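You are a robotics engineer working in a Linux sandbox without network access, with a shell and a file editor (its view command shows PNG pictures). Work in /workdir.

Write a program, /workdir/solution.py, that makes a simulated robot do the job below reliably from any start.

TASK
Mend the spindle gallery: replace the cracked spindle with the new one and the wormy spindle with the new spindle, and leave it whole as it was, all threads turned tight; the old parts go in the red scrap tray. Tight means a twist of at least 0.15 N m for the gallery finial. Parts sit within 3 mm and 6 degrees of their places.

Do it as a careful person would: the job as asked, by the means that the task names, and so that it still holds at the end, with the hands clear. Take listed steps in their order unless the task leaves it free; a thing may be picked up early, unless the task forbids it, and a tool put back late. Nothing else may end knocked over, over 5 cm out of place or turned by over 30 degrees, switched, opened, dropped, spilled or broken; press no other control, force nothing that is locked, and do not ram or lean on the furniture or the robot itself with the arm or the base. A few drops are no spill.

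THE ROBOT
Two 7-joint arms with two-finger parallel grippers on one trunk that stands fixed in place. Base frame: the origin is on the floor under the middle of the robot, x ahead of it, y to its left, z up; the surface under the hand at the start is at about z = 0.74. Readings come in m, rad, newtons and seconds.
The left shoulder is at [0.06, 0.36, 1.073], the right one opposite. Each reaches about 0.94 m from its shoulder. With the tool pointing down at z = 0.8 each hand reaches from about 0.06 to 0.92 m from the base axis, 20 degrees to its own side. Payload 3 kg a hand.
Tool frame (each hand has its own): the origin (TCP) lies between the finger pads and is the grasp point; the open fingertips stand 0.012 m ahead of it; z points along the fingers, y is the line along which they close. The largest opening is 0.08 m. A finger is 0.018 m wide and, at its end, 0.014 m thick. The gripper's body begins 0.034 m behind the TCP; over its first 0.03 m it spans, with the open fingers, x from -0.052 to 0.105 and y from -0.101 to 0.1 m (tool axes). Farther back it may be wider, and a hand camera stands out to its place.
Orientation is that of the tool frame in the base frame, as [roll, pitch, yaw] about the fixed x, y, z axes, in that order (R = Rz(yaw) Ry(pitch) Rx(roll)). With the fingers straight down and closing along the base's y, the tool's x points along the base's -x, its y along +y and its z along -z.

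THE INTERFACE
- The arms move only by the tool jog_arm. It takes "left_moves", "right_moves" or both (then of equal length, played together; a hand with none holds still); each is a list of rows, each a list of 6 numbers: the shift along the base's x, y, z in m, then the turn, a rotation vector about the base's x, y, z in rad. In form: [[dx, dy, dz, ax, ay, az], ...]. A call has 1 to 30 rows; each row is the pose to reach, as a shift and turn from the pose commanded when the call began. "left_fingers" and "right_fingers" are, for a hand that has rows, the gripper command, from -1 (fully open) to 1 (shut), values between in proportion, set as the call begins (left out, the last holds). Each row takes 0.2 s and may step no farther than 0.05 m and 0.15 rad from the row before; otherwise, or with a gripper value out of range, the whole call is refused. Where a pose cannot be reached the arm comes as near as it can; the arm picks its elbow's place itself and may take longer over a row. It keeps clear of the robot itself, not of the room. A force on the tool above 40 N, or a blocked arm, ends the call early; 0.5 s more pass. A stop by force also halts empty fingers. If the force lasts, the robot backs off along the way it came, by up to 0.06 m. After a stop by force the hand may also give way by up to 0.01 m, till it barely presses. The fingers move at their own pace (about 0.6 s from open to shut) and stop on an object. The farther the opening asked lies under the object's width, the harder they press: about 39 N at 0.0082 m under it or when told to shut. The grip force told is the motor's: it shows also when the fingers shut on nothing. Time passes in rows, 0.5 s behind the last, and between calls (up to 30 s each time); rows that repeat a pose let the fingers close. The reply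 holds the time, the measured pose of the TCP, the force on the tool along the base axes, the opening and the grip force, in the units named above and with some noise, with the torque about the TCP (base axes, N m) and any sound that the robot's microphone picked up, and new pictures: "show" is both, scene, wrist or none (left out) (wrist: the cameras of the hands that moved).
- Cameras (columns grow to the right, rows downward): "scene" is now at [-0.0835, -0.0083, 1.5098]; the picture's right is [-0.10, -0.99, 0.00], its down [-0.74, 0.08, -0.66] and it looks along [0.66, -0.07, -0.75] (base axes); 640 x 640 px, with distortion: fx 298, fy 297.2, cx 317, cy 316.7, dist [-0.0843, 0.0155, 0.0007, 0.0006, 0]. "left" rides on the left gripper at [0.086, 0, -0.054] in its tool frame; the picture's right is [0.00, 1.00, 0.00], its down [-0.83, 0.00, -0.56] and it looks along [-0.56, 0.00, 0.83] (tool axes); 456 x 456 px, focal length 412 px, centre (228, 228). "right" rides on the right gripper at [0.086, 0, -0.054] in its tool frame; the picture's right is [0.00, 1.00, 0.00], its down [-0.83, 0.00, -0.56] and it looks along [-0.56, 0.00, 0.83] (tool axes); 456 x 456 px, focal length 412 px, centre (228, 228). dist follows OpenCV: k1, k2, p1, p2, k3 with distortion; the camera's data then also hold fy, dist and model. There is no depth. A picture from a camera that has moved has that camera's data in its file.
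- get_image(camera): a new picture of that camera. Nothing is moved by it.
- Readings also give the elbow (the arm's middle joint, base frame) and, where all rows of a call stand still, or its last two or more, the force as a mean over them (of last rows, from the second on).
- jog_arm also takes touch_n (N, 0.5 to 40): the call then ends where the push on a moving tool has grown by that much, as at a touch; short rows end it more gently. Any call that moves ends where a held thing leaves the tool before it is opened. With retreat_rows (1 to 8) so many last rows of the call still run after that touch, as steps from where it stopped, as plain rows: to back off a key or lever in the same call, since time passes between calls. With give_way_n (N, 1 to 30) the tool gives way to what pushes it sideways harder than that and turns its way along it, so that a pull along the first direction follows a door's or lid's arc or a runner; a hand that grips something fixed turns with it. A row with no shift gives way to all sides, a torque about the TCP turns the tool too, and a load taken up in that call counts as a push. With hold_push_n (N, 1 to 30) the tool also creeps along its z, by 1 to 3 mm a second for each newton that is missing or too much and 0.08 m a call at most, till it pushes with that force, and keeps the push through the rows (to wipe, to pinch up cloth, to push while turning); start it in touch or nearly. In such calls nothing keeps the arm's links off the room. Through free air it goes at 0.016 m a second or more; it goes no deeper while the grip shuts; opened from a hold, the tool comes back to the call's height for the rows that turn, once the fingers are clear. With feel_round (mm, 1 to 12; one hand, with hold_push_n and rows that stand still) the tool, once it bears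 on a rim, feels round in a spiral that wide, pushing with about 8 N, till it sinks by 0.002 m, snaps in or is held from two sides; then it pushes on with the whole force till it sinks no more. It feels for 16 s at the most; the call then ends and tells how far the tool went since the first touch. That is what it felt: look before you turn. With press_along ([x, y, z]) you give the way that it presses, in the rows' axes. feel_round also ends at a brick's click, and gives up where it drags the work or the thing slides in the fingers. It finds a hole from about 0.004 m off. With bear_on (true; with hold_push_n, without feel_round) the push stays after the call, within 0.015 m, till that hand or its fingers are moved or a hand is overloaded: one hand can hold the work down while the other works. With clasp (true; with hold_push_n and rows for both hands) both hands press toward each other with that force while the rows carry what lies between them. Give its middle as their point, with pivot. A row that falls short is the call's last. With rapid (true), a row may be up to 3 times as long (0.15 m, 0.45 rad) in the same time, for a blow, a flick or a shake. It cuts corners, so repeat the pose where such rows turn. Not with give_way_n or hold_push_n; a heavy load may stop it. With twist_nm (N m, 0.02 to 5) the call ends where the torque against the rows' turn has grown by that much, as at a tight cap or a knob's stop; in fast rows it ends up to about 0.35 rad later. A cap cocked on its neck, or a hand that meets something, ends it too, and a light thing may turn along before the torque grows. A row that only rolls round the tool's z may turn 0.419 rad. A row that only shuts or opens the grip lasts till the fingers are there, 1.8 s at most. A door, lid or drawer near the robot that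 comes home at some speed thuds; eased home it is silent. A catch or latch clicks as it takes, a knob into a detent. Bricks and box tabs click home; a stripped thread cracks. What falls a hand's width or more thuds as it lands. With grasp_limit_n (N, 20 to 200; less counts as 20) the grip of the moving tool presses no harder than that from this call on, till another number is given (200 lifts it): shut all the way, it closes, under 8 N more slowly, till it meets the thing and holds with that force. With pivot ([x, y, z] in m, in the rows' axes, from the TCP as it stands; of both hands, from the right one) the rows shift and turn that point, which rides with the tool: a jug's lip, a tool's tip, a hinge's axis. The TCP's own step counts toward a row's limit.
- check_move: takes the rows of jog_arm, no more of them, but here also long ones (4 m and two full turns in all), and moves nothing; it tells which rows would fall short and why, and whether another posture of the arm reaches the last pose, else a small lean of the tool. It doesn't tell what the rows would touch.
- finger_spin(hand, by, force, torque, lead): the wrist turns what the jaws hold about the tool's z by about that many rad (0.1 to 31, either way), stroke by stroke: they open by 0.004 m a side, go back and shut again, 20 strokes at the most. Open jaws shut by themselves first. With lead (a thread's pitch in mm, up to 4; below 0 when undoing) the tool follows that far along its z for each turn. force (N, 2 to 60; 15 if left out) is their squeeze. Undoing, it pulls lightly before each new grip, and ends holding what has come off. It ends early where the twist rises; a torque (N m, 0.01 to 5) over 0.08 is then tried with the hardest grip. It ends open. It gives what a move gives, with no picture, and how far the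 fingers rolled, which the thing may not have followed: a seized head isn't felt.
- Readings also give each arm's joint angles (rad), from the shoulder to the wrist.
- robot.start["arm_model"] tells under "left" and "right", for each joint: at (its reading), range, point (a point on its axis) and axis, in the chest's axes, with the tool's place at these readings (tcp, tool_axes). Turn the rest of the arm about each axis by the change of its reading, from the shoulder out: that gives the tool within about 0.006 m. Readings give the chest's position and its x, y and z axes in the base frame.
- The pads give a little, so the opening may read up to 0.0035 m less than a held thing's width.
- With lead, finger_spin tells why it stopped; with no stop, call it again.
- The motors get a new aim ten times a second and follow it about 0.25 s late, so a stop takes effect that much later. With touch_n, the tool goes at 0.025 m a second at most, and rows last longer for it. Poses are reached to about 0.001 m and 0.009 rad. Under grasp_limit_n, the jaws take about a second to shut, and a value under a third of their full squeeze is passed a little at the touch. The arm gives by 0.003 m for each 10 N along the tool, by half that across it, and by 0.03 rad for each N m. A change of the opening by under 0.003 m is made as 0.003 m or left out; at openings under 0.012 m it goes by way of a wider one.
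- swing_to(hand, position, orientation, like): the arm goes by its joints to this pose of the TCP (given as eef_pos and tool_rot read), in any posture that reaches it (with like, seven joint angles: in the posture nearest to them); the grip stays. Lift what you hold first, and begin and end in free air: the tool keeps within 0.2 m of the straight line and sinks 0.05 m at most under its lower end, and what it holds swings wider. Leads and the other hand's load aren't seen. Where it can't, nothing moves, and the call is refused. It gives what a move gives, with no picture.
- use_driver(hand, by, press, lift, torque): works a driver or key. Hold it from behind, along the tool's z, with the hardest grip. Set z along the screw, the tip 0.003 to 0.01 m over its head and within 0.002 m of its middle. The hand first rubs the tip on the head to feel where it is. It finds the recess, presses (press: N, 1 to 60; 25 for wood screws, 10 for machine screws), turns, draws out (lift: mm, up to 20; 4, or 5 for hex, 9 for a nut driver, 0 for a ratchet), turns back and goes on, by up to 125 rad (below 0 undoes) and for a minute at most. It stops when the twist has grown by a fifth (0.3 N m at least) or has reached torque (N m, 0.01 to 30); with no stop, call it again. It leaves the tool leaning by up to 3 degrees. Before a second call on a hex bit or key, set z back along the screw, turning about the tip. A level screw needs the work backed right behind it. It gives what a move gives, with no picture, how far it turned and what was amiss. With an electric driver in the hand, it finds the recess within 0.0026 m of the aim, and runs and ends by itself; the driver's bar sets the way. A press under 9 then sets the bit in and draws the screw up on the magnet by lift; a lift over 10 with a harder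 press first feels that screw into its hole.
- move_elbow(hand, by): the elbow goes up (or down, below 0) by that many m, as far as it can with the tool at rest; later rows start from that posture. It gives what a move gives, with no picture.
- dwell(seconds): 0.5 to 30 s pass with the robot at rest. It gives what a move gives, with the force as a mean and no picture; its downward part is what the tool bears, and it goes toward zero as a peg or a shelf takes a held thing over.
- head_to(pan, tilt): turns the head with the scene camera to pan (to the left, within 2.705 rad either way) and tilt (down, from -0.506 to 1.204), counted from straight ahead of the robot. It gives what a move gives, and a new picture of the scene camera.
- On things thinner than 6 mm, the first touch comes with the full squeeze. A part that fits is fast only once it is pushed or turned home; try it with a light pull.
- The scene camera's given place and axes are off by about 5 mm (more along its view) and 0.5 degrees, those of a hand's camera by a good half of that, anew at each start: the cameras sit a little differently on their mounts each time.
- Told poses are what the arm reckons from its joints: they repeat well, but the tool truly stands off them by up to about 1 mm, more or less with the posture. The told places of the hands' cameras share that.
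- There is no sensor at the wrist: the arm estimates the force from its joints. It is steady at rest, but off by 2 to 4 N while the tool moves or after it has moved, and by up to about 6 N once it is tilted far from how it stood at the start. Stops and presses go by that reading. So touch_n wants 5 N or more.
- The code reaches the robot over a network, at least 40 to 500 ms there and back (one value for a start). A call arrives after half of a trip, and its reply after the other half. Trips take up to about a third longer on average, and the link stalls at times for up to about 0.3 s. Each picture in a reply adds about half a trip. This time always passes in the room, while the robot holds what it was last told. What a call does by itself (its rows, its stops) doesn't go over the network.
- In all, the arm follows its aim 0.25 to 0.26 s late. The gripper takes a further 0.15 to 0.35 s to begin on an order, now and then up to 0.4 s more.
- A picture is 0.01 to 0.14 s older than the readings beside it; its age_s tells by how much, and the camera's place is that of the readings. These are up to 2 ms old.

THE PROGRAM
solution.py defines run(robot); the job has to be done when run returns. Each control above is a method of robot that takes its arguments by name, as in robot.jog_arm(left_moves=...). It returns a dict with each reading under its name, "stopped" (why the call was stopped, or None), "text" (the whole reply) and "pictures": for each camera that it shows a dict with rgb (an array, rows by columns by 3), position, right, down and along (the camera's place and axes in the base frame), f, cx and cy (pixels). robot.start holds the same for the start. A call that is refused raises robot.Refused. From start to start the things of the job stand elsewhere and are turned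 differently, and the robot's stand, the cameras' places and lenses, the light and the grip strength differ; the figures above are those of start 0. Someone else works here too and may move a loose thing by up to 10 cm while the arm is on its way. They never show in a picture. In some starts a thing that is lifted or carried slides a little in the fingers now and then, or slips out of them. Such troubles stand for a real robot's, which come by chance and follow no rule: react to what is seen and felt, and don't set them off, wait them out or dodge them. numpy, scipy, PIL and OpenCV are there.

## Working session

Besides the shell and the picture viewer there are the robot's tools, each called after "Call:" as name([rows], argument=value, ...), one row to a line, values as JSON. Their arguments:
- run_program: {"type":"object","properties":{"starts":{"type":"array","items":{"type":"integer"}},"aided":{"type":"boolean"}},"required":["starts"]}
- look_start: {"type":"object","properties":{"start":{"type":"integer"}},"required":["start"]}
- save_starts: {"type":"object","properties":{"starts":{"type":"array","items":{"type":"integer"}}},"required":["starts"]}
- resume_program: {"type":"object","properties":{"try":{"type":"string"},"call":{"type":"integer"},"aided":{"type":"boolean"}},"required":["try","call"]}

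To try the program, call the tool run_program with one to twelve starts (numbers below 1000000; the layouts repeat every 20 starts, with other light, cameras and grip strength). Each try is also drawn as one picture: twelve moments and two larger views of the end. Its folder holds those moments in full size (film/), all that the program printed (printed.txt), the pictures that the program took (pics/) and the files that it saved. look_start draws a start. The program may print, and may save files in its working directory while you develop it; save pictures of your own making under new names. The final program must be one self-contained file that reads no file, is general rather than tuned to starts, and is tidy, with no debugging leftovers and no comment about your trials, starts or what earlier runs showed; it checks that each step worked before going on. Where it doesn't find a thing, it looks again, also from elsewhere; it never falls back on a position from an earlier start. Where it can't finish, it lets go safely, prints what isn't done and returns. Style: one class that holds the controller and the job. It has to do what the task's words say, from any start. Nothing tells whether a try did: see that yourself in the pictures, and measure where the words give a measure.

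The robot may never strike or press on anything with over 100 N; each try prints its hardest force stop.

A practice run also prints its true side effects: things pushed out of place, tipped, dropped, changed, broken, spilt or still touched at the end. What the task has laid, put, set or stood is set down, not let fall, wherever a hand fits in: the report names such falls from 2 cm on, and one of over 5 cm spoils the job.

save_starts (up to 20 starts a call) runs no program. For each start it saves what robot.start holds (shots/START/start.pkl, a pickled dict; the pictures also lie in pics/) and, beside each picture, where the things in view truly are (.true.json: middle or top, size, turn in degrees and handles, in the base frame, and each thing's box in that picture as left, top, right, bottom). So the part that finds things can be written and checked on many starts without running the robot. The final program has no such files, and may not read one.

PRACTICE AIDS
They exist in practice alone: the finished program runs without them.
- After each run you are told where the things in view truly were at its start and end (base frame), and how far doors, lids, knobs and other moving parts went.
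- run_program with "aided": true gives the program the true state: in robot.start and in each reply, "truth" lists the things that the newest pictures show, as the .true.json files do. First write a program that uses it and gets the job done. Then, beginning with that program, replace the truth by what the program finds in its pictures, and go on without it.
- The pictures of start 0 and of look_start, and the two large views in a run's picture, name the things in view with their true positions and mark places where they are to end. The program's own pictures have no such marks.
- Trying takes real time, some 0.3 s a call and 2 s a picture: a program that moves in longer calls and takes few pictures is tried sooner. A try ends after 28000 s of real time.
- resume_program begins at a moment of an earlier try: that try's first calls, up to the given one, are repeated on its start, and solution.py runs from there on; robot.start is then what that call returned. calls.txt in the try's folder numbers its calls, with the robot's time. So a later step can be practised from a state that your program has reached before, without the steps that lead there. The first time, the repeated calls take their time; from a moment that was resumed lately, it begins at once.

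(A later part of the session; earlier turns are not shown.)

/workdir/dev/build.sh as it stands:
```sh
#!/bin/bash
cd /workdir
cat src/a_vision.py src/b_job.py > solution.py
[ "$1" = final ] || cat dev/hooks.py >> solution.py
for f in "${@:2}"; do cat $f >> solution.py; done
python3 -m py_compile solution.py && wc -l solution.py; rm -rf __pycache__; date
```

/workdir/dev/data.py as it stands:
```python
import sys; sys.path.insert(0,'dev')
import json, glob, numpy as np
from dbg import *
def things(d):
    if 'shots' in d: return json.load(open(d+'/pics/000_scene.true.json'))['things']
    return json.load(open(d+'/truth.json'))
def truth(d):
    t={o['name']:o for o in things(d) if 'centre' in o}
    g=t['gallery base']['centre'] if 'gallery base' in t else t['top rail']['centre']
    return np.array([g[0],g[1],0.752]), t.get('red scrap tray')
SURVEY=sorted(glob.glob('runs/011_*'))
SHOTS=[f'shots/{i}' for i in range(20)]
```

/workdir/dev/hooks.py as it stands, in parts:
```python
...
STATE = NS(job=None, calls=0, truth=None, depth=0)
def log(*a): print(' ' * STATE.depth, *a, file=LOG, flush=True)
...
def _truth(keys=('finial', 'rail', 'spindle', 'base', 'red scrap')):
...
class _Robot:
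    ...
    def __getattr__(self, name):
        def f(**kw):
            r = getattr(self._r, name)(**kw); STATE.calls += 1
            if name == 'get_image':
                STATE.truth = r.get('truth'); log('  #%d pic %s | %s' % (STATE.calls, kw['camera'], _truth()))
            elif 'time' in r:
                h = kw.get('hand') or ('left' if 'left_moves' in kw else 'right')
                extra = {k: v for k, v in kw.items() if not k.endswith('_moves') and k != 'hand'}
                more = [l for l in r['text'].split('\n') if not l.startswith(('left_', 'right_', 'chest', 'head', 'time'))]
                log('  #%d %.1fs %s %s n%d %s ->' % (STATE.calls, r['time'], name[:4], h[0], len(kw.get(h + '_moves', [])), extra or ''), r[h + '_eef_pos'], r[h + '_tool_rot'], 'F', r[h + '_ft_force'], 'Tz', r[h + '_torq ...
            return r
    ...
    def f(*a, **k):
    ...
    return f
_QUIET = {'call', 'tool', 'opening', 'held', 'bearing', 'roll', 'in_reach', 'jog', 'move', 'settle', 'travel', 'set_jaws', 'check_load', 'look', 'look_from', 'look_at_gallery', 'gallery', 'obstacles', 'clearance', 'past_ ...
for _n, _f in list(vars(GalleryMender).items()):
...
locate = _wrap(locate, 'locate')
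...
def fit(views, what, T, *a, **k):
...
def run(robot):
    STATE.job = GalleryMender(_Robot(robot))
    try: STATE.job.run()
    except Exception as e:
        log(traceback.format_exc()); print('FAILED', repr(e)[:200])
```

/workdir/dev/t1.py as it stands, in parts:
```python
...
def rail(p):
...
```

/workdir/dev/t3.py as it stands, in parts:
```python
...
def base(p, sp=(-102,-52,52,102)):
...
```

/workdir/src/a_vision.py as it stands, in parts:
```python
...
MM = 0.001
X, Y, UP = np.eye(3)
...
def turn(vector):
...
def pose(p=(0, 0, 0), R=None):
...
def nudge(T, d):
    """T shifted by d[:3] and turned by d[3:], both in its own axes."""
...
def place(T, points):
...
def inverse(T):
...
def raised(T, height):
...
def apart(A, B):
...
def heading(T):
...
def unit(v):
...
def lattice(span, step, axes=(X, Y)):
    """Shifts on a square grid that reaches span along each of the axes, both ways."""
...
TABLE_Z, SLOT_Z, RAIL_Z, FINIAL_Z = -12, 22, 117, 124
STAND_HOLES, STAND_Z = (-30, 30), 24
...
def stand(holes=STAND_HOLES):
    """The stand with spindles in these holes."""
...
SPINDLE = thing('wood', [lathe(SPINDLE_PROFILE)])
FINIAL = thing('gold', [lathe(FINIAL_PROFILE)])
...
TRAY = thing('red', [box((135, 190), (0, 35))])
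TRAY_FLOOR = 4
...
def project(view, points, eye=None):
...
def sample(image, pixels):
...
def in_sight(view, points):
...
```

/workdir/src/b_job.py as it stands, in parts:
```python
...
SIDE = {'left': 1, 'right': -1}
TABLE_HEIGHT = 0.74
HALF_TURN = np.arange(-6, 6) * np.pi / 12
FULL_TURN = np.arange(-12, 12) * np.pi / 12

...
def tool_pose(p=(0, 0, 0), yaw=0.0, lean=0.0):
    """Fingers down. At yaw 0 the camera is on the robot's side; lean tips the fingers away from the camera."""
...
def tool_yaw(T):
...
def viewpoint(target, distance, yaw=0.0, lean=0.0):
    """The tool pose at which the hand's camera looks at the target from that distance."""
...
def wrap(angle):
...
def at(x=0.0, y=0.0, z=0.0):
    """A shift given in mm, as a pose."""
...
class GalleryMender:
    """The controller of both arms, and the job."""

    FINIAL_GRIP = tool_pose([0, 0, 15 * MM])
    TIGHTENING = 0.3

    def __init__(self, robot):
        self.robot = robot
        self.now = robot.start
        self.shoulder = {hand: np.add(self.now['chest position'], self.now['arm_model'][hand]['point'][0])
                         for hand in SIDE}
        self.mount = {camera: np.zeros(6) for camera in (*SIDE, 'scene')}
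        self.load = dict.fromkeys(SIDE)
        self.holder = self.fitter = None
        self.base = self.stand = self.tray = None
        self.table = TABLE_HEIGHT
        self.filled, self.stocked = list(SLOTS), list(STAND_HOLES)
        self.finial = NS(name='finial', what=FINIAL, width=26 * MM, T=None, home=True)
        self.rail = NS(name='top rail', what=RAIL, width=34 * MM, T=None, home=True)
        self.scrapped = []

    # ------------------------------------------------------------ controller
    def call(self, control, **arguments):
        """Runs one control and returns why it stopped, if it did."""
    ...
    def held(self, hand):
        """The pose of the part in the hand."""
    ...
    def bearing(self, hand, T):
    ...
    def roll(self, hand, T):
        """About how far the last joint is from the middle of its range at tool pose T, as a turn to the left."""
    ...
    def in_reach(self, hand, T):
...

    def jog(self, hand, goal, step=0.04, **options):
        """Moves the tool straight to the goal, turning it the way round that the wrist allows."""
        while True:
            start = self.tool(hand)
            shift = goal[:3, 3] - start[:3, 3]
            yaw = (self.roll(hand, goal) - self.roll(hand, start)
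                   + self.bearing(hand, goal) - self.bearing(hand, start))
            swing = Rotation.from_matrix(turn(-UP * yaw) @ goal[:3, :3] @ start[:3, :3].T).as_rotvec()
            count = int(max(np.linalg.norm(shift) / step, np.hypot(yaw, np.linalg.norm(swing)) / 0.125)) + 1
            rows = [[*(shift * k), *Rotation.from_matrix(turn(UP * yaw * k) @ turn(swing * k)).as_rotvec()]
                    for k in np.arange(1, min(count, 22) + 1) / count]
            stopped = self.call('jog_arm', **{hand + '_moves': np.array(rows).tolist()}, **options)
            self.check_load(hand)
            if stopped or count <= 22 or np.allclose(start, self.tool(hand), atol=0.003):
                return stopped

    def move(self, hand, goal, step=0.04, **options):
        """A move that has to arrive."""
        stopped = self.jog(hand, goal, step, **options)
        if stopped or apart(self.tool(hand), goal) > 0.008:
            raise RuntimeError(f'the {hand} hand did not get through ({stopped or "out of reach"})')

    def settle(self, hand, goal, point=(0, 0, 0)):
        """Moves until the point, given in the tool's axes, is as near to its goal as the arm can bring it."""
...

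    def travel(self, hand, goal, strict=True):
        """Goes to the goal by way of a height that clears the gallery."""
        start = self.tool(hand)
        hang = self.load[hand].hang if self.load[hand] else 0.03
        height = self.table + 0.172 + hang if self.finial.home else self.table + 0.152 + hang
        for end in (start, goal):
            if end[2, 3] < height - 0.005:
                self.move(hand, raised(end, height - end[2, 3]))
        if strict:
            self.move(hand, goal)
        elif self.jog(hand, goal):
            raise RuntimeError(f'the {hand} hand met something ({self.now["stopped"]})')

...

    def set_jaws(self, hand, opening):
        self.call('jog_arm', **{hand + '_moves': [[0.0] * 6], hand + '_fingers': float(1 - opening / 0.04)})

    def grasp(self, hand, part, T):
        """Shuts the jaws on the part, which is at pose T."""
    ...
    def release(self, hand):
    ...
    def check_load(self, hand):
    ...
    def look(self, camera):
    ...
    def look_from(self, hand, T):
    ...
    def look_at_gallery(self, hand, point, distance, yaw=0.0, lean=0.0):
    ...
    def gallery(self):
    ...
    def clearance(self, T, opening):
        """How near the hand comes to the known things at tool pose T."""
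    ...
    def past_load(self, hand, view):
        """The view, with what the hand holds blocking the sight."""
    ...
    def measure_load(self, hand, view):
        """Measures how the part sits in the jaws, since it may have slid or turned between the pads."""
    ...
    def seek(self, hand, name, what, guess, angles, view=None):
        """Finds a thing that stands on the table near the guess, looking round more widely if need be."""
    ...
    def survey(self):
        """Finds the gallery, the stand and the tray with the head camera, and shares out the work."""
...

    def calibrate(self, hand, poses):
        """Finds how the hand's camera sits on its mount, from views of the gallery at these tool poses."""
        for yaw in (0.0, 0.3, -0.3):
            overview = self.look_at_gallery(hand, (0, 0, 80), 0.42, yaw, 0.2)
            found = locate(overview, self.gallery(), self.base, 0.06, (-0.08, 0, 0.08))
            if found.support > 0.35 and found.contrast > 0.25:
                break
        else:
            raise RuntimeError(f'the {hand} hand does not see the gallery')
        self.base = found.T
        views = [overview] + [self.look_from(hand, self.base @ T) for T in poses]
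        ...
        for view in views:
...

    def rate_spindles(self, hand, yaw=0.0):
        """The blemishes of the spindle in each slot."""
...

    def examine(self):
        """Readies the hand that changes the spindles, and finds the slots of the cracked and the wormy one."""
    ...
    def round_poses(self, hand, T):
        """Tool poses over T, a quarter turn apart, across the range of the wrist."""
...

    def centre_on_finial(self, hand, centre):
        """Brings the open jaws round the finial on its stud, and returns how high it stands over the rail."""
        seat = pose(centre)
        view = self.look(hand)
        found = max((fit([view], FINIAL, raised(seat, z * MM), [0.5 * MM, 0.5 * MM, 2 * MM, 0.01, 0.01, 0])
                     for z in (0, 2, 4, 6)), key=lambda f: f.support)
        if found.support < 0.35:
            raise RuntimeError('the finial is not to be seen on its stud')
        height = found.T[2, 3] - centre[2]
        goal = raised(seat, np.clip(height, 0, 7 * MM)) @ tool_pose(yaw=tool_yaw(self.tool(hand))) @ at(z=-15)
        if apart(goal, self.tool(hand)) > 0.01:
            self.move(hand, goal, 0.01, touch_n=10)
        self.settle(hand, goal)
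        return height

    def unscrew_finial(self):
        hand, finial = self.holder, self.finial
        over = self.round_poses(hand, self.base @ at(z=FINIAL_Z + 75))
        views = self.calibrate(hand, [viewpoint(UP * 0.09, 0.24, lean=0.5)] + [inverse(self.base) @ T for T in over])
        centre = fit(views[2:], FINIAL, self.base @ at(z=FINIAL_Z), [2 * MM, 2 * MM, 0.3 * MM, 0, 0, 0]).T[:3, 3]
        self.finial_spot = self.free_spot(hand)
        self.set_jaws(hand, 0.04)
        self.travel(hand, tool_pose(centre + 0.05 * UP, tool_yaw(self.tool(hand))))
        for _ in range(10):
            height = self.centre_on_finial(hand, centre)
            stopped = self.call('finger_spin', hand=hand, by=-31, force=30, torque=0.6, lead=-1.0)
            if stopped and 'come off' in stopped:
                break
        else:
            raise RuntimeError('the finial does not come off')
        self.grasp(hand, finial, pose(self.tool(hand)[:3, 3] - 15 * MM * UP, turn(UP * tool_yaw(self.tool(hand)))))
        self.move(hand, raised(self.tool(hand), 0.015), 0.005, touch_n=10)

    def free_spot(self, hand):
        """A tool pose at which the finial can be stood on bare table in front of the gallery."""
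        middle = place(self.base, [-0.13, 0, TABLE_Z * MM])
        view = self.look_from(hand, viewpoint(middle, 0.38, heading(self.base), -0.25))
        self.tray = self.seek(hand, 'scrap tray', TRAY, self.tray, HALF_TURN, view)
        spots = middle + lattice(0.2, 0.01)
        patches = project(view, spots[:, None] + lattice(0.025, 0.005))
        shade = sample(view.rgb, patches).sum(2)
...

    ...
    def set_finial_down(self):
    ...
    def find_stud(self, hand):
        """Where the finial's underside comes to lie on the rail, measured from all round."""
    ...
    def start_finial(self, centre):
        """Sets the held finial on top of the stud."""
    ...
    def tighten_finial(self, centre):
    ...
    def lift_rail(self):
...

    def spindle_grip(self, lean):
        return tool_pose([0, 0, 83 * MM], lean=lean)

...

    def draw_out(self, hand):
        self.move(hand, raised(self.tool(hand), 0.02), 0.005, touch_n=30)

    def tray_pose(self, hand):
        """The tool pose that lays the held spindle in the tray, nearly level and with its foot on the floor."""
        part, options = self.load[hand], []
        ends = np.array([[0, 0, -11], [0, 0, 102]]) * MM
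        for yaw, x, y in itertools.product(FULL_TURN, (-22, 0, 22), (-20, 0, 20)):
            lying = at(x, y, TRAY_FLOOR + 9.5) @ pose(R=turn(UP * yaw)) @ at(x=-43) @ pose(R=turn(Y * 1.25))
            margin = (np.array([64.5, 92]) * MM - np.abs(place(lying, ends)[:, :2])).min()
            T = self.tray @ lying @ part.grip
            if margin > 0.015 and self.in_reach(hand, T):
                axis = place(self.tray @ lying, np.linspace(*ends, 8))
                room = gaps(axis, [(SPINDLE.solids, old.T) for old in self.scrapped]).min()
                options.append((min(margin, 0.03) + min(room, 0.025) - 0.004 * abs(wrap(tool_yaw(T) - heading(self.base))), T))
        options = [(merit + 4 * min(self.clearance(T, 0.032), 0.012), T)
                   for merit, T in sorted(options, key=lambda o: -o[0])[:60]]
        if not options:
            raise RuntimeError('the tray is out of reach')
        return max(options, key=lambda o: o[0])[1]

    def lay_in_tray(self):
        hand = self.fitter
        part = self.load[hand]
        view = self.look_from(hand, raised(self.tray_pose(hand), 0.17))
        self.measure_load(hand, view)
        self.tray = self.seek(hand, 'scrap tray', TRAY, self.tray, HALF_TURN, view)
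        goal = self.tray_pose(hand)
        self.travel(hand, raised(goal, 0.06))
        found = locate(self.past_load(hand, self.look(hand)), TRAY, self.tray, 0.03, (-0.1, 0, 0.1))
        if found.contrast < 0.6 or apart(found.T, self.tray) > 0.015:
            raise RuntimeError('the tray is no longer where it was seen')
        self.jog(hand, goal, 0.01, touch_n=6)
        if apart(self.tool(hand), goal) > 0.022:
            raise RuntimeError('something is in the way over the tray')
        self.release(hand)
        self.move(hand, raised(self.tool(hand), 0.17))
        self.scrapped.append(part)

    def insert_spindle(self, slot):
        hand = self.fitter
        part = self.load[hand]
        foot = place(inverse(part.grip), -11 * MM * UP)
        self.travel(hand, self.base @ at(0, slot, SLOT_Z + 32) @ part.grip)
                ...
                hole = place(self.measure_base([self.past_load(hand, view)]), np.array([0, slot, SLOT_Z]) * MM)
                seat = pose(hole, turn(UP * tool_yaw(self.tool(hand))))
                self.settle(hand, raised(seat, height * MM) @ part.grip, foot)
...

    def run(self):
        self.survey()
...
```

```bash
cd /workdir && python3 - <<'EOF'
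import re
s = open('src/b_job.py').read()

old = s[s.index("    def jog(self, hand, goal"):s.index("    def move(self, hand, goal")]
new = '''    def path(self, hand, start, goal, step, turn_step=0.125):
        """Poses straight to the goal; the tool rolls the way round that the wrist allows."""
        axis = np.cross(start[:3, 2], goal[:3, 2])
        swing = unit(axis) * np.arctan2(np.linalg.norm(axis), start[:3, 2] @ goal[:3, 2])
        twist = heading(inverse(pose(R=turn(swing)) @ start) @ goal)
        allowed = self.roll(hand, start) + self.bearing(hand, start) - self.roll(hand, goal) - self.bearing(hand, goal)
        twist = allowed + wrap(twist - allowed)
        count = int(max(apart(start, goal) / step, np.hypot(twist, np.linalg.norm(swing)) / turn_step)) + 1
        return [pose((1 - k) * start[:3, 3] + k * goal[:3, 3], turn(swing * k) @ start[:3, :3] @ turn(UP * twist * k))
                for k in np.arange(1, count + 1) / count]

    def rows(self, hand, poses):
        tool = self.tool(hand)
        return {hand + '_moves': [[*map(float, T[:3, 3] - tool[:3, 3]),
                                   *map(float, Rotation.from_matrix(T[:3, :3] @ tool[:3, :3].T).as_rotvec())]
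                                  for T in poses]}

    def route(self, hand, start, goal):
        """The corners of a way to the goal that passes over the gallery."""
        height = self.table + (0.172 if self.finial.home else 0.152) + (self.load[hand].hang if self.load[hand] else 0.03)
        return [raised(end, height - end[2, 3]) for end in (start, goal) if end[2, 3] < height - 0.005] + [goal]

    def can_visit(self, hand, *goals):
        """Whether the arm gets to the goals, one after the other, from its present posture."""
        poses = [self.tool(hand)]
        for goal in goals:
            for corner in self.route(hand, poses[-1], goal):
                poses += self.path(hand, poses[-1], corner, 1.0, 0.7)
        return 'every row is in reach' in self.robot.check_move(**self.rows(hand, poses[1:31]))['text']

    def jog(self, hand, goal, step=0.04, **options):
        """Moves the tool straight to the goal, and returns why it stopped, if it did."""
        while True:
            start = self.tool(hand)
            poses = self.path(hand, start, goal, step)
            stopped = self.call('jog_arm', **self.rows(hand, poses[:22]), **options)
            self.check_load(hand)
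            if stopped or len(poses) <= 22 or np.allclose(start, self.tool(hand), atol=0.02):
                return stopped

'''
s = s.replace(old, new)
old = s[s.index("    def travel(self, hand"):s.index("    def set_jaws")]
new = '''    def travel(self, hand, goal, strict=True):
        """Goes to the goal over the gallery; unless strict, as near to it as the arm reaches."""
        for corner in self.route(hand, self.tool(hand), goal):
            if strict or corner is not goal:
                self.move(hand, corner)
            elif self.jog(hand, corner):
                raise RuntimeError(f'the {hand} hand met something ({self.now["stopped"]})')

    def park(self, hand):
        self.travel(hand, tool_pose([0.42, 0.41 * SIDE[hand], 1.1]))

'''
s = s.replace(old, new)
open('src/b_job.py', 'w').write(s)
h = open('dev/hooks.py').read()
h = h.replace("'J7', r[h + '_joint angles'][6],", "'q', np.round(r[h + '_joint angles'], 1).tolist(),")
h = h.replace("if not l.startswith(('left_', 'right_', 'chest', 'head', 'time'))", "if not l.startswith(('left_', 'right_', 'chest', 'head', 'time')) and 'joints allow' not in l")
h = h.replace("_QUIET = {'call',", "_QUIET = {'path', 'rows', 'route', 'call',")
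open('dev/hooks.py', 'w').write(h)
EOF
python3 - <<'EOF'
import sys; sys.path.insert(0,'/workdir/dev')
import os; os.chdir('/workdir')
from data import *
L=[]
for d in SHOTS:
    g,t=truth(d); L.append([float(g[0]),float(g[1]),t['centre'][0],t['centre'][1],t['yaw']])
open('dev/layouts.py','w').write('LAYOUTS = %s\n'%L); print(L)
EOF
cat > dev/x_reach.py <<'EOF'

def run(robot):
    job = GalleryMender(_Robot(robot)); h = 'left'
    job.finial.home = False
    job.park('right'); job.park(h)
    def q(): return np.round(job.now['left_joint angles'], 2).tolist(), job.now['left_elbow']
    for by in (0, -0.08, -0.08):
        if by: job.call('move_elbow', hand=h, by=by)
        print('posture', q())
        for lean in (0.7, 0.5):
            grip = job.spindle_grip(lean); bad = []
            for i, (gx, gy, tx, ty, tyaw) in enumerate(LAYOUTS):
                for slot in (102, -52):
                    T = pose([gx, gy + slot * MM, 0.774]) @ grip
                    if not job.can_visit(h, T, raised(T, 0.14)): bad.append((i, slot))
            print(' old', lean, bad)
        job.load[h] = NS(hang=0.094)
        for lean in (0.1, 0.3, 0.5):
            grip = job.spindle_grip(lean); bad = []
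            for i, (gx, gy, tx, ty, tyaw) in enumerate(LAYOUTS):
                for slot, hole in ((102, 30), (-52, -30)):
                    S = pose([gx - 0.155, gy + 0.16 + hole * MM, 0.764]) @ grip
                    T = pose([gx, gy + slot * MM, 0.774]) @ grip
                    if not job.can_visit(h, S, T): bad.append((i, slot))
            print(' new', lean, bad)
        job.load[h] = None
    like = job.now['left_joint angles']
    job.call('move_elbow', hand=h, by=0.1); print(q())
    job.call('swing_to', hand=h, position=job.now['left_eef_pos'], orientation=job.now['left_tool_rot'], like=like); print(q(), job.now['time'])
EOF
dev/build.sh dev dev/layouts.py dev/x_reach.py
```

```text
[[0.67, -0.005, 0.497, -0.109, -90.0], [0.67, -0.055, 0.512, -0.159, -85.0], [0.72, -0.105, 0.557, -0.152, 167.0], [0.67, -0.055, 0.494, -0.081, -78.0], [0.62, 0.045, 0.47, -0.081, -86.0], [0.77, -0.055, 0.629, -0.161, 94.0], [0.67, -0.005, 0.512, -0.167, -85.0], [0.67, -0.055, 0.506, -0.134, -103.0], [0.62, -0.055, 0.451, -0.178, -84.0], [0.72, -0.055, 0.579, -0.224, -79.0], [0.62, -0.005, 0.456, -0.154, -75.0], [0.67, -0.055, 0.503, -0.184, -83.0], [0.67, -0.105, 0.504, -0.268, -74.0], [0.62, -0.005, 0.467, -0.104, -95.0], [0.67, 0.045, 0.497, -0.13, -86.0], [0.72, -0.055, 0.559, -0.237, -90.0], [0.67, -0.055, 0.51, -0.176, -90.0], [0.67, 0.045, 0.503, -0.034, -84.0], [0.67, -0.055, 0.501, -0.204, -83.0], [0.62, -0.005, 0.464, -0.131, -77.0]]
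1126 solution.py
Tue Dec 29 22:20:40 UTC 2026
```

Call:
run_program(starts=[0])

```text
start 0: the program ran to its end; ended at 174 s after 606 calls; force stops 0; side effects: none; picture: runs/014_start0/film.png
truly, at the start (base frame, m): spindle middle [0.515, 0.185, 0.808], turned -90.0 degrees; spindle middle [0.67, 0.047, 0.818], turned -90.0 degrees; spindle middle [0.515, 0.125, 0.808], turned -90.0 degrees; spindle middle [0.67, -0.107, 0.818], turned -90.0 degrees; top rail middle [0.67, -0.005, 0.869], turned -90.0 degrees; gallery finial middle [0.67, -0.005, 0.891], turned -90.0 degrees; cracked spindle middle [0.67, 0.097, 0.818], turned -90.0 degrees; wormy spindle middle [0.67, -0.057, 0.818], turned -90.0 degrees; scrap tray top [0.497, -0.109, 0.744], turned -90.0 degrees; spindle gallery leaflet middle [0.837, -0.047, 0.873], turned -93.0 degrees; gallery base middle [0.67, -0.005, 0.817], turned -90.0 degrees; red scrap tray middle [0.497, -0.109, 0.757], turned -90.0 degrees; red tape gun middle [0.614, 0.434, 0.769], turned 10.0 degrees
truly, at the end (base frame, m): spindle middle [0.515, 0.185, 0.808], turned -90.0 degrees; spindle middle [0.67, 0.047, 0.818], turned -90.0 degrees; spindle middle [0.515, 0.125, 0.808], turned -90.0 degrees; spindle middle [0.67, -0.107, 0.818], turned -90.0 degrees; top rail middle [0.67, -0.005, 0.869], turned -90.0 degrees; gallery finial middle [0.67, -0.005, 0.891], turned -90.0 degrees; cracked spindle middle [0.67, 0.097, 0.818], turned -90.0 degrees; wormy spindle middle [0.67, -0.057, 0.818], turned -90.0 degrees; scrap tray top [0.497, -0.109, 0.744], turned -90.0 degrees; red tape gun middle [0.614, 0.434, 0.769], turned 10.0 degrees; brown carton right bottom flap middle [0.492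, 0.655, 0.745], turned to -0.0 degrees (shut 90.0, open 0.0); brown carton back bottom flap middle [0.488, 0.685, 0.751], turned to 0.0 degrees (shut 90.0, open 0.0)
truly, parts that move: brown carton right bottom flap turns from 90 (shut) to 0 (open) degrees: -0 at the start, -0 to -0 on the way, -0 at the end; brown carton back bottom flap turns from 90 (shut) to 0 (open) degrees: 0 at the start, 0 to 0 on the way, 0 at the end
posture ([-0.02, -0.6, -0.11, 2.57, -0.07, 1.17, -0.08], [-0.052, 0.367, 1.3799])
 old 0.7 []
 old 0.5 []
 new 0.1 [(2, -52), (5, -52)]
 new 0.3 []
 new 0.5 []
posture ([0.92, -0.96, -0.84, 2.52, -0.67, 1.42, 0.46], [-0.0291, 0.5781, 1.299])
 old 0.7 []
 old 0.5 []
 new 0.1 [(2, -52), (5, -52)]
 new 0.3 []
 new 0.5 []
posture ([1.18, -1.24, -0.94, 2.48, -0.87, 1.66, 0.66], [0.0139, 0.647, 1.2221])
 old 0.7 []
 old 0.5 []
 new 0.1 [(2, -52), (5, -52)]
 new 0.3 []
 new 0.5 []
([0.83, -0.89, -0.79, 2.53, -0.6, 1.37, 0.4], [-0.0369, 0.555, 1.317])
([1.12, -1.16, -0.92, 2.49, -0.82, 1.59, 0.61], [0.001, 0.6321, 1.2441]) 173.4
```

```bash
cd /workdir && python3 - <<'EOF'
s = open('src/b_job.py').read()
def swap(a, b, new):
    global s
    i = s.index(a); j = s.index(b, i) if b else len(s)
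    s = s[:i] + new + s[j:]

s = s.replace("""    FINIAL_GRIP = tool_pose([0, 0, 15 * MM])
""", """    RESTING_POSTURE = [0.6, -0.75, -0.6, 2.55, -0.45, 1.27, 0.3]
    FINIAL_GRIP = tool_pose([0, 0, 14 * MM])
""")
s = s.replace("        self.scrapped = []\n", "        self.scrap = np.zeros((0, 3))\n        self.scrapped = 0\n")
swap("    def park(self, hand)", "    def set_jaws", '''    def park(self, hand):
        """Brings the hand back beside the work, and its arm into a posture far from the ends of its joints."""
        self.travel(hand, tool_pose([0.42, 0.41 * SIDE[hand], 1.1]), strict=False)
        if np.abs(np.subtract(self.now[hand + '_joint angles'], self.RESTING_POSTURE)).max() > 0.3:
            self.call('swing_to', hand=hand, position=[0.42, 0.41 * SIDE[hand], 1.1], orientation=[np.pi, 0.0, np.pi],
                      like=self.RESTING_POSTURE)

''')
swap("    def calibrate(self", "    def rate_spindles", '''    def feel_height(self, hand):
        """How high the gallery stands, from a touch on its rail with the fingertips."""
        self.set_jaws(hand, 0.012)
        spot = self.base @ tool_pose(np.array([0, 77 * SIDE[hand], FINIAL_Z + FINGERTIP]) * MM)
        self.travel(hand, raised(spot, 0.012))
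        if not self.jog(hand, raised(spot, -0.009), 0.001, touch_n=6):
            raise RuntimeError(f'the {hand} hand does not feel the rail')
        height = self.tool(hand)[2, 3] - (FINIAL_Z + FINGERTIP) * MM
        self.move(hand, raised(self.tool(hand), 0.04))
        self.set_jaws(hand, 0.08)
        return height

    def calibrate(self, hand, poses):
        """Finds how the hand's camera sits on its mount, from views of the gallery at these tool poses."""
        for yaw in (0.0, 0.3, -0.3):
            overview = self.look_at_gallery(hand, (0, 0, 80), 0.42, yaw, 0.2)
            found = locate(overview, self.gallery(), self.base, 0.06, (-0.08, 0, 0.08))
            if found.support > 0.35 and found.contrast > 0.25:
                break
        else:
            raise RuntimeError(f'the {hand} hand does not see the gallery')
        self.base = found.T
        views = [overview] + [self.look_from(hand, self.base @ T) for T in poses]
        for felt in (False, True):
            if felt:
                self.base[2, 3] = self.feel_height(hand)
            spread = [3 * MM, 3 * MM, 0.05 * MM if felt else 3 * MM, 0.002, 0.002, 0.01]
            found = max((fit(views, self.gallery(), self.base, spread, reach, mount=self.mount[hand])
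                         for reach in (10, 18)), key=lambda f: f.support)
            if found.support < 0.55:
                raise RuntimeError(f'the views of the {hand} hand do not agree')
            self.mount[hand] = found.mount
            self.base = pose(found.T[:3, 3], turn(UP * heading(found.T)))
        self.table = self.base[2, 3] + TABLE_Z * MM
        for view in views:
            view.eye = nudge(view.told, found.mount)
        return views

''')
s = s.replace("TABLE_HEIGHT = 0.74\n", "TABLE_HEIGHT = 0.74\nFINGERTIP = 12\n")
swap("    def centre_on_finial", "    def free_spot", '''    def centre_on_finial(self, hand, centre):
        """Brings the open jaws round the finial on its stud, and returns how high it stands over the rail."""
        seat = pose(centre)
        view = self.look(hand)
        found = max((fit([view], FINIAL, raised(seat, z * MM), [0.5 * MM, 0.5 * MM, 2 * MM, 0.01, 0.01, 0])
                     for z in (0, 2, 4, 6)), key=lambda f: f.support)
        if found.support < 0.35:
            raise RuntimeError('the finial is not to be seen on its stud')
        height = found.T[2, 3] - centre[2]
        goal = tool_pose(centre + UP * np.clip(height + 12.5 * MM, 14 * MM, 19 * MM), tool_yaw(self.tool(hand)))
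        if apart(goal, self.tool(hand)) > 0.01:
            self.move(hand, goal, 0.01, touch_n=10)
        self.settle(hand, goal)
        return height

    def unscrew_finial(self):
        hand = self.holder
        over = self.round_poses(hand, self.base @ at(z=FINIAL_Z + 75))
        views = self.calibrate(hand, [viewpoint(UP * 0.09, 0.24, lean=0.5)] + [inverse(self.base) @ T for T in over])
        centre = fit(views[2:], FINIAL, self.base @ at(z=FINIAL_Z), [2 * MM, 2 * MM, 0.3 * MM, 0, 0, 0]).T[:3, 3]
        self.finial_spot = self.free_spot(hand)
        self.set_jaws(hand, 0.04)
        self.travel(hand, tool_pose(centre + 0.05 * UP, tool_yaw(self.tool(hand))))
        before = -np.inf
        for _ in range(10):
            height = self.centre_on_finial(hand, centre)
            if height > 4.5 * MM and height - before < 1.2 * MM and self.draw_finial_off():
                return
            before = height
            stopped = self.call('finger_spin', hand=hand, by=-31, force=30, torque=0.6, lead=-1.0)
            if 'come off' in (stopped or '') and self.draw_finial_off():
                return
        raise RuntimeError('the finial does not come off')

    def draw_finial_off(self):
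        """Lifts the finial a little, and tells whether the gallery stayed behind; if not, lets it down again."""
        hand, start = self.holder, self.tool(self.holder)
        self.grasp(hand, self.finial, tool_pose(start[:3, 3], tool_yaw(start)) @ inverse(self.FINIAL_GRIP))
        self.jog(hand, raised(start, 0.006), 0.002, touch_n=20)
        view = self.past_load(hand, self.look(hand))
        stayed, rose = (fit([view], self.gallery(), raised(self.base, z), [MM, MM, 0.3 * MM, 0.002, 0.002, 0.004])
                        for z in (0, 0.005))
        if stayed.support > rose.support and not self.now['stopped']:
            self.move(hand, raised(start, 0.02), 0.005, touch_n=10)
            return True
        self.jog(hand, start, 0.002, touch_n=8)
        self.release(hand)
        self.finial.home = True
        return False

''')
swap("    def spindle_grip", "    def draw_out", '''    def spindle_grip(self, stops, leans):
        """A grip on a spindle's upper collar with which the arm gets to all the stops."""
        for yaw, lean in itertools.product((0.0, -0.3, 0.3), leans):
            grip = tool_pose([0, 0, 83 * MM], yaw, lean)
            if self.can_visit(self.fitter, *(T @ grip for T in stops)):
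                return grip
        raise RuntimeError('the spindle is out of reach')

    def take_spindle(self, part, T, grip):
        """Grips the spindle that stands at pose T."""
        hand = self.fitter
        self.set_jaws(hand, 0.034)
        view = self.look_from(hand, raised(T @ grip @ at(z=-35), 0.015))
        found = locate(view, SPINDLE, T, 0.006, spread=(2 * MM, 2 * MM, 0.5 * MM, 0.01, 0.01, 0))
        if found.support < 0.4:
            raise RuntimeError(f'the {part.name} is not to be seen in its place')
        goal = pose(place(found.T, grip[:3, 3]), T[:3, :3] @ grip[:3, :3])
        self.move(hand, goal, 0.01, touch_n=10)
        self.settle(hand, goal)
        self.grasp(hand, part, goal @ inverse(grip))

''')
swap("    def tray_pose", "    def insert_spindle", '''    def tray_pose(self, hand):
        """The tool pose that lays the held spindle in the tray, nearly level and with its foot on the floor."""
        part, options = self.load[hand], []
        axis = np.linspace(-11, 102, 8)[:, None] * UP * MM
        upright = pose(R=turn(-UP * tool_yaw(part.grip)))
        for yaw, x, y in itertools.product(FULL_TURN, (-22, 0, 22), (-20, 0, 20)):
            lying = at(x, y, TRAY_FLOOR + 9.5) @ pose(R=turn(UP * yaw)) @ at(x=-43) @ pose(R=turn(Y * 1.25)) @ upright
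            points = place(lying, axis)[:, :2]
            margin = (np.array([64.5, 92]) * MM - np.abs(points)).min()
            T = self.tray @ lying @ part.grip
            if margin > 0.015 and self.in_reach(hand, T) and self.in_reach(hand, raised(T, 0.17)):
                room = np.linalg.norm(points[:, None] - self.scrap[:, :2], axis=2).min(initial=0.025)
                options.append((min(margin, 0.03) + room - 0.004 * abs(self.roll(hand, T) - self.roll(hand, self.tool(hand))), T))
        options = [(merit + 4 * min(self.clearance(T, 0.032), 0.012), T)
                   for merit, T in sorted(options, key=lambda o: -o[0])[:60]]
        for _, T in sorted(options, key=lambda o: -o[0]):
            if self.can_visit(hand, T):
                return T
        raise RuntimeError('the tray is out of reach')

    def lay_in_tray(self):
        hand = self.fitter
        self.measure_load(hand, self.look_from(hand, raised(self.tool(hand), 0.12)))
        view = self.look_from(hand, raised(self.tray_pose(hand), 0.17))
        self.measure_load(hand, view)
        self.tray = self.seek(hand, 'scrap tray', TRAY, self.tray, HALF_TURN, view)
        goal = self.tray_pose(hand)
        self.travel(hand, raised(goal, 0.06))
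        self.jog(hand, goal, 0.01, touch_n=6)
        view = self.past_load(hand, self.look(hand))
        floor = place(self.held(hand), np.outer([-11, 20, 50, 80], UP * MM))[:, None] + lattice(0.012, 0.004)
        floor = floor.reshape(-1, 3) * [1, 1, 0] + UP * (self.table + TRAY_FLOOR * MM)
        pixels = project(view, floor[in_sight(view, floor)])
        if apart(self.tool(hand), goal) > 0.022 or sample(view.tints['plain'], pixels).sum() > 0.1 * len(pixels):
            raise RuntimeError('the tray is no longer where it was seen')
        self.release(hand)
        self.move(hand, raised(self.tool(hand), 0.17))

    def count_scrap(self):
        """How many spindles lie in the tray, by the area of wood on its floor."""
        hand = self.fitter
        self.set_jaws(hand, 0.08)
        view = self.look_from(hand, viewpoint(self.tray[:3, 3], 0.32, self.bearing(hand, self.tray), -0.35))
        self.tray = self.seek(hand, 'scrap tray', TRAY, self.tray, HALF_TURN, view)
        points = lattice(0.09, 2 * MM) + UP * (TRAY_FLOOR + 10) * MM
        points = points[np.abs(points[:, 0]) < 63 * MM]
        self.scrap = points[sample(view.tints['wood'], project(view, place(self.tray, points))) > 0.5]
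        return len(self.scrap) * 4 / 1600

''')
swap("    def run(self):", "\n\ndef run(robot)", '''    def persist(self, hand, step, *arguments):
        """Does a step; after a setback, gets the hand clear and tries it again."""
        for tries_left in (2, 1, 0):
            try:
                return step(*arguments)
            except RuntimeError as setback:
                if not tries_left:
                    raise
                print(f'Setback: {setback}; trying again.')
                self.jog(hand, raised(self.tool(hand), 0.03), 0.01, touch_n=20)

    def scrap_spindle(self, part, slot):
        if part.home:
            self.park(self.fitter)
            seat = self.base @ at(0, slot, SLOT_Z)
            self.take_spindle(part, seat, self.spindle_grip([seat, raised(seat, 0.14)], (0.7, 0.6)))
            self.filled.remove(slot)
            self.draw_out(self.fitter)
        if not self.load[self.fitter]:
            raise LookupError(f'the {part.name} is lost')
        self.lay_in_tray()
        self.count_scrap()

    def fit_spindle(self, part, slot):
        hand = self.fitter
        if part.home:
            self.park(hand)
            self.stand = self.seek(hand, 'stand with the new spindles', stand(self.stocked), self.stand, FULL_TURN)
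            hole = self.stocked[0]
            T = pose(place(self.stand, np.array([0, hole, STAND_Z]) * MM), self.base[:3, :3])
            self.take_spindle(part, T, self.spindle_grip([T, self.base @ at(0, slot, SLOT_Z)], (0.4, 0.55, 0.25)))
            self.stocked.remove(hole)
            self.draw_out(hand)
        if not self.load[hand]:
            raise LookupError(f'the {part.name} is lost')
        self.insert_spindle(slot)

    def run(self):
        self.survey()
        cracked, wormy = self.examine()
        self.unscrew_finial()
        self.set_finial_down()
        self.lift_rail()
        for name, slot in (('cracked', cracked), ('wormy', wormy)):
            old, new = (NS(name=kind + ' spindle', what=SPINDLE, width=19 * MM, T=None, home=True) for kind in (name, 'new'))
            self.persist(self.fitter, self.scrap_spindle, old, slot)
            self.persist(self.fitter, self.fit_spindle, new, slot)
        self.park(self.fitter)
        self.persist(self.holder, self.refit_rail)
        centre = self.find_stud(self.holder)
        self.persist(self.holder, self.fetch_finial)
        self.start_finial(centre)
        self.tighten_finial(centre)
        self.rate_spindles(self.holder)
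        self.park(self.holder)
''')
s = s.replace("seat = pose(hole, turn(UP * tool_yaw(self.tool(hand))))", "seat = pose(hole, turn(UP * (tool_yaw(self.tool(hand)) - tool_yaw(part.grip))))")
open('src/b_job.py', 'w').write(s)
h = open('dev/hooks.py').read()
h = h.replace("""        log(traceback.format_exc()); print('FAILED', repr(e)[:200])""", """        log(traceback.format_exc()); print('FAILED', repr(e)[:200])
        if isinstance(e, LookupError) or any(getattr(p, 'dropped', 0) for p in (STATE.job.finial, STATE.job.rail)):
            robot.dwell(seconds=2); STATE.truth = robot.get_image(camera='scene').get('truth'); log('END', _truth())""")
h = h.replace("'spindle_grip', ", "").replace("_QUIET = {'path',", "_QUIET = {'persist', 'can_visit', 'path',")
h = h.replace("            elif 'time' in r:", "            elif name == 'check_move':\n                if 'every row is in reach' not in r['text']: log('  #%d check' % STATE.calls, r['text'][:200])\n            elif 'time' in r:")
open('dev/hooks.py', 'w').write(h)
EOF
dev/build.sh dev
```

```text
1186 solution.py
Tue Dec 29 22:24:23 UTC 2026
```

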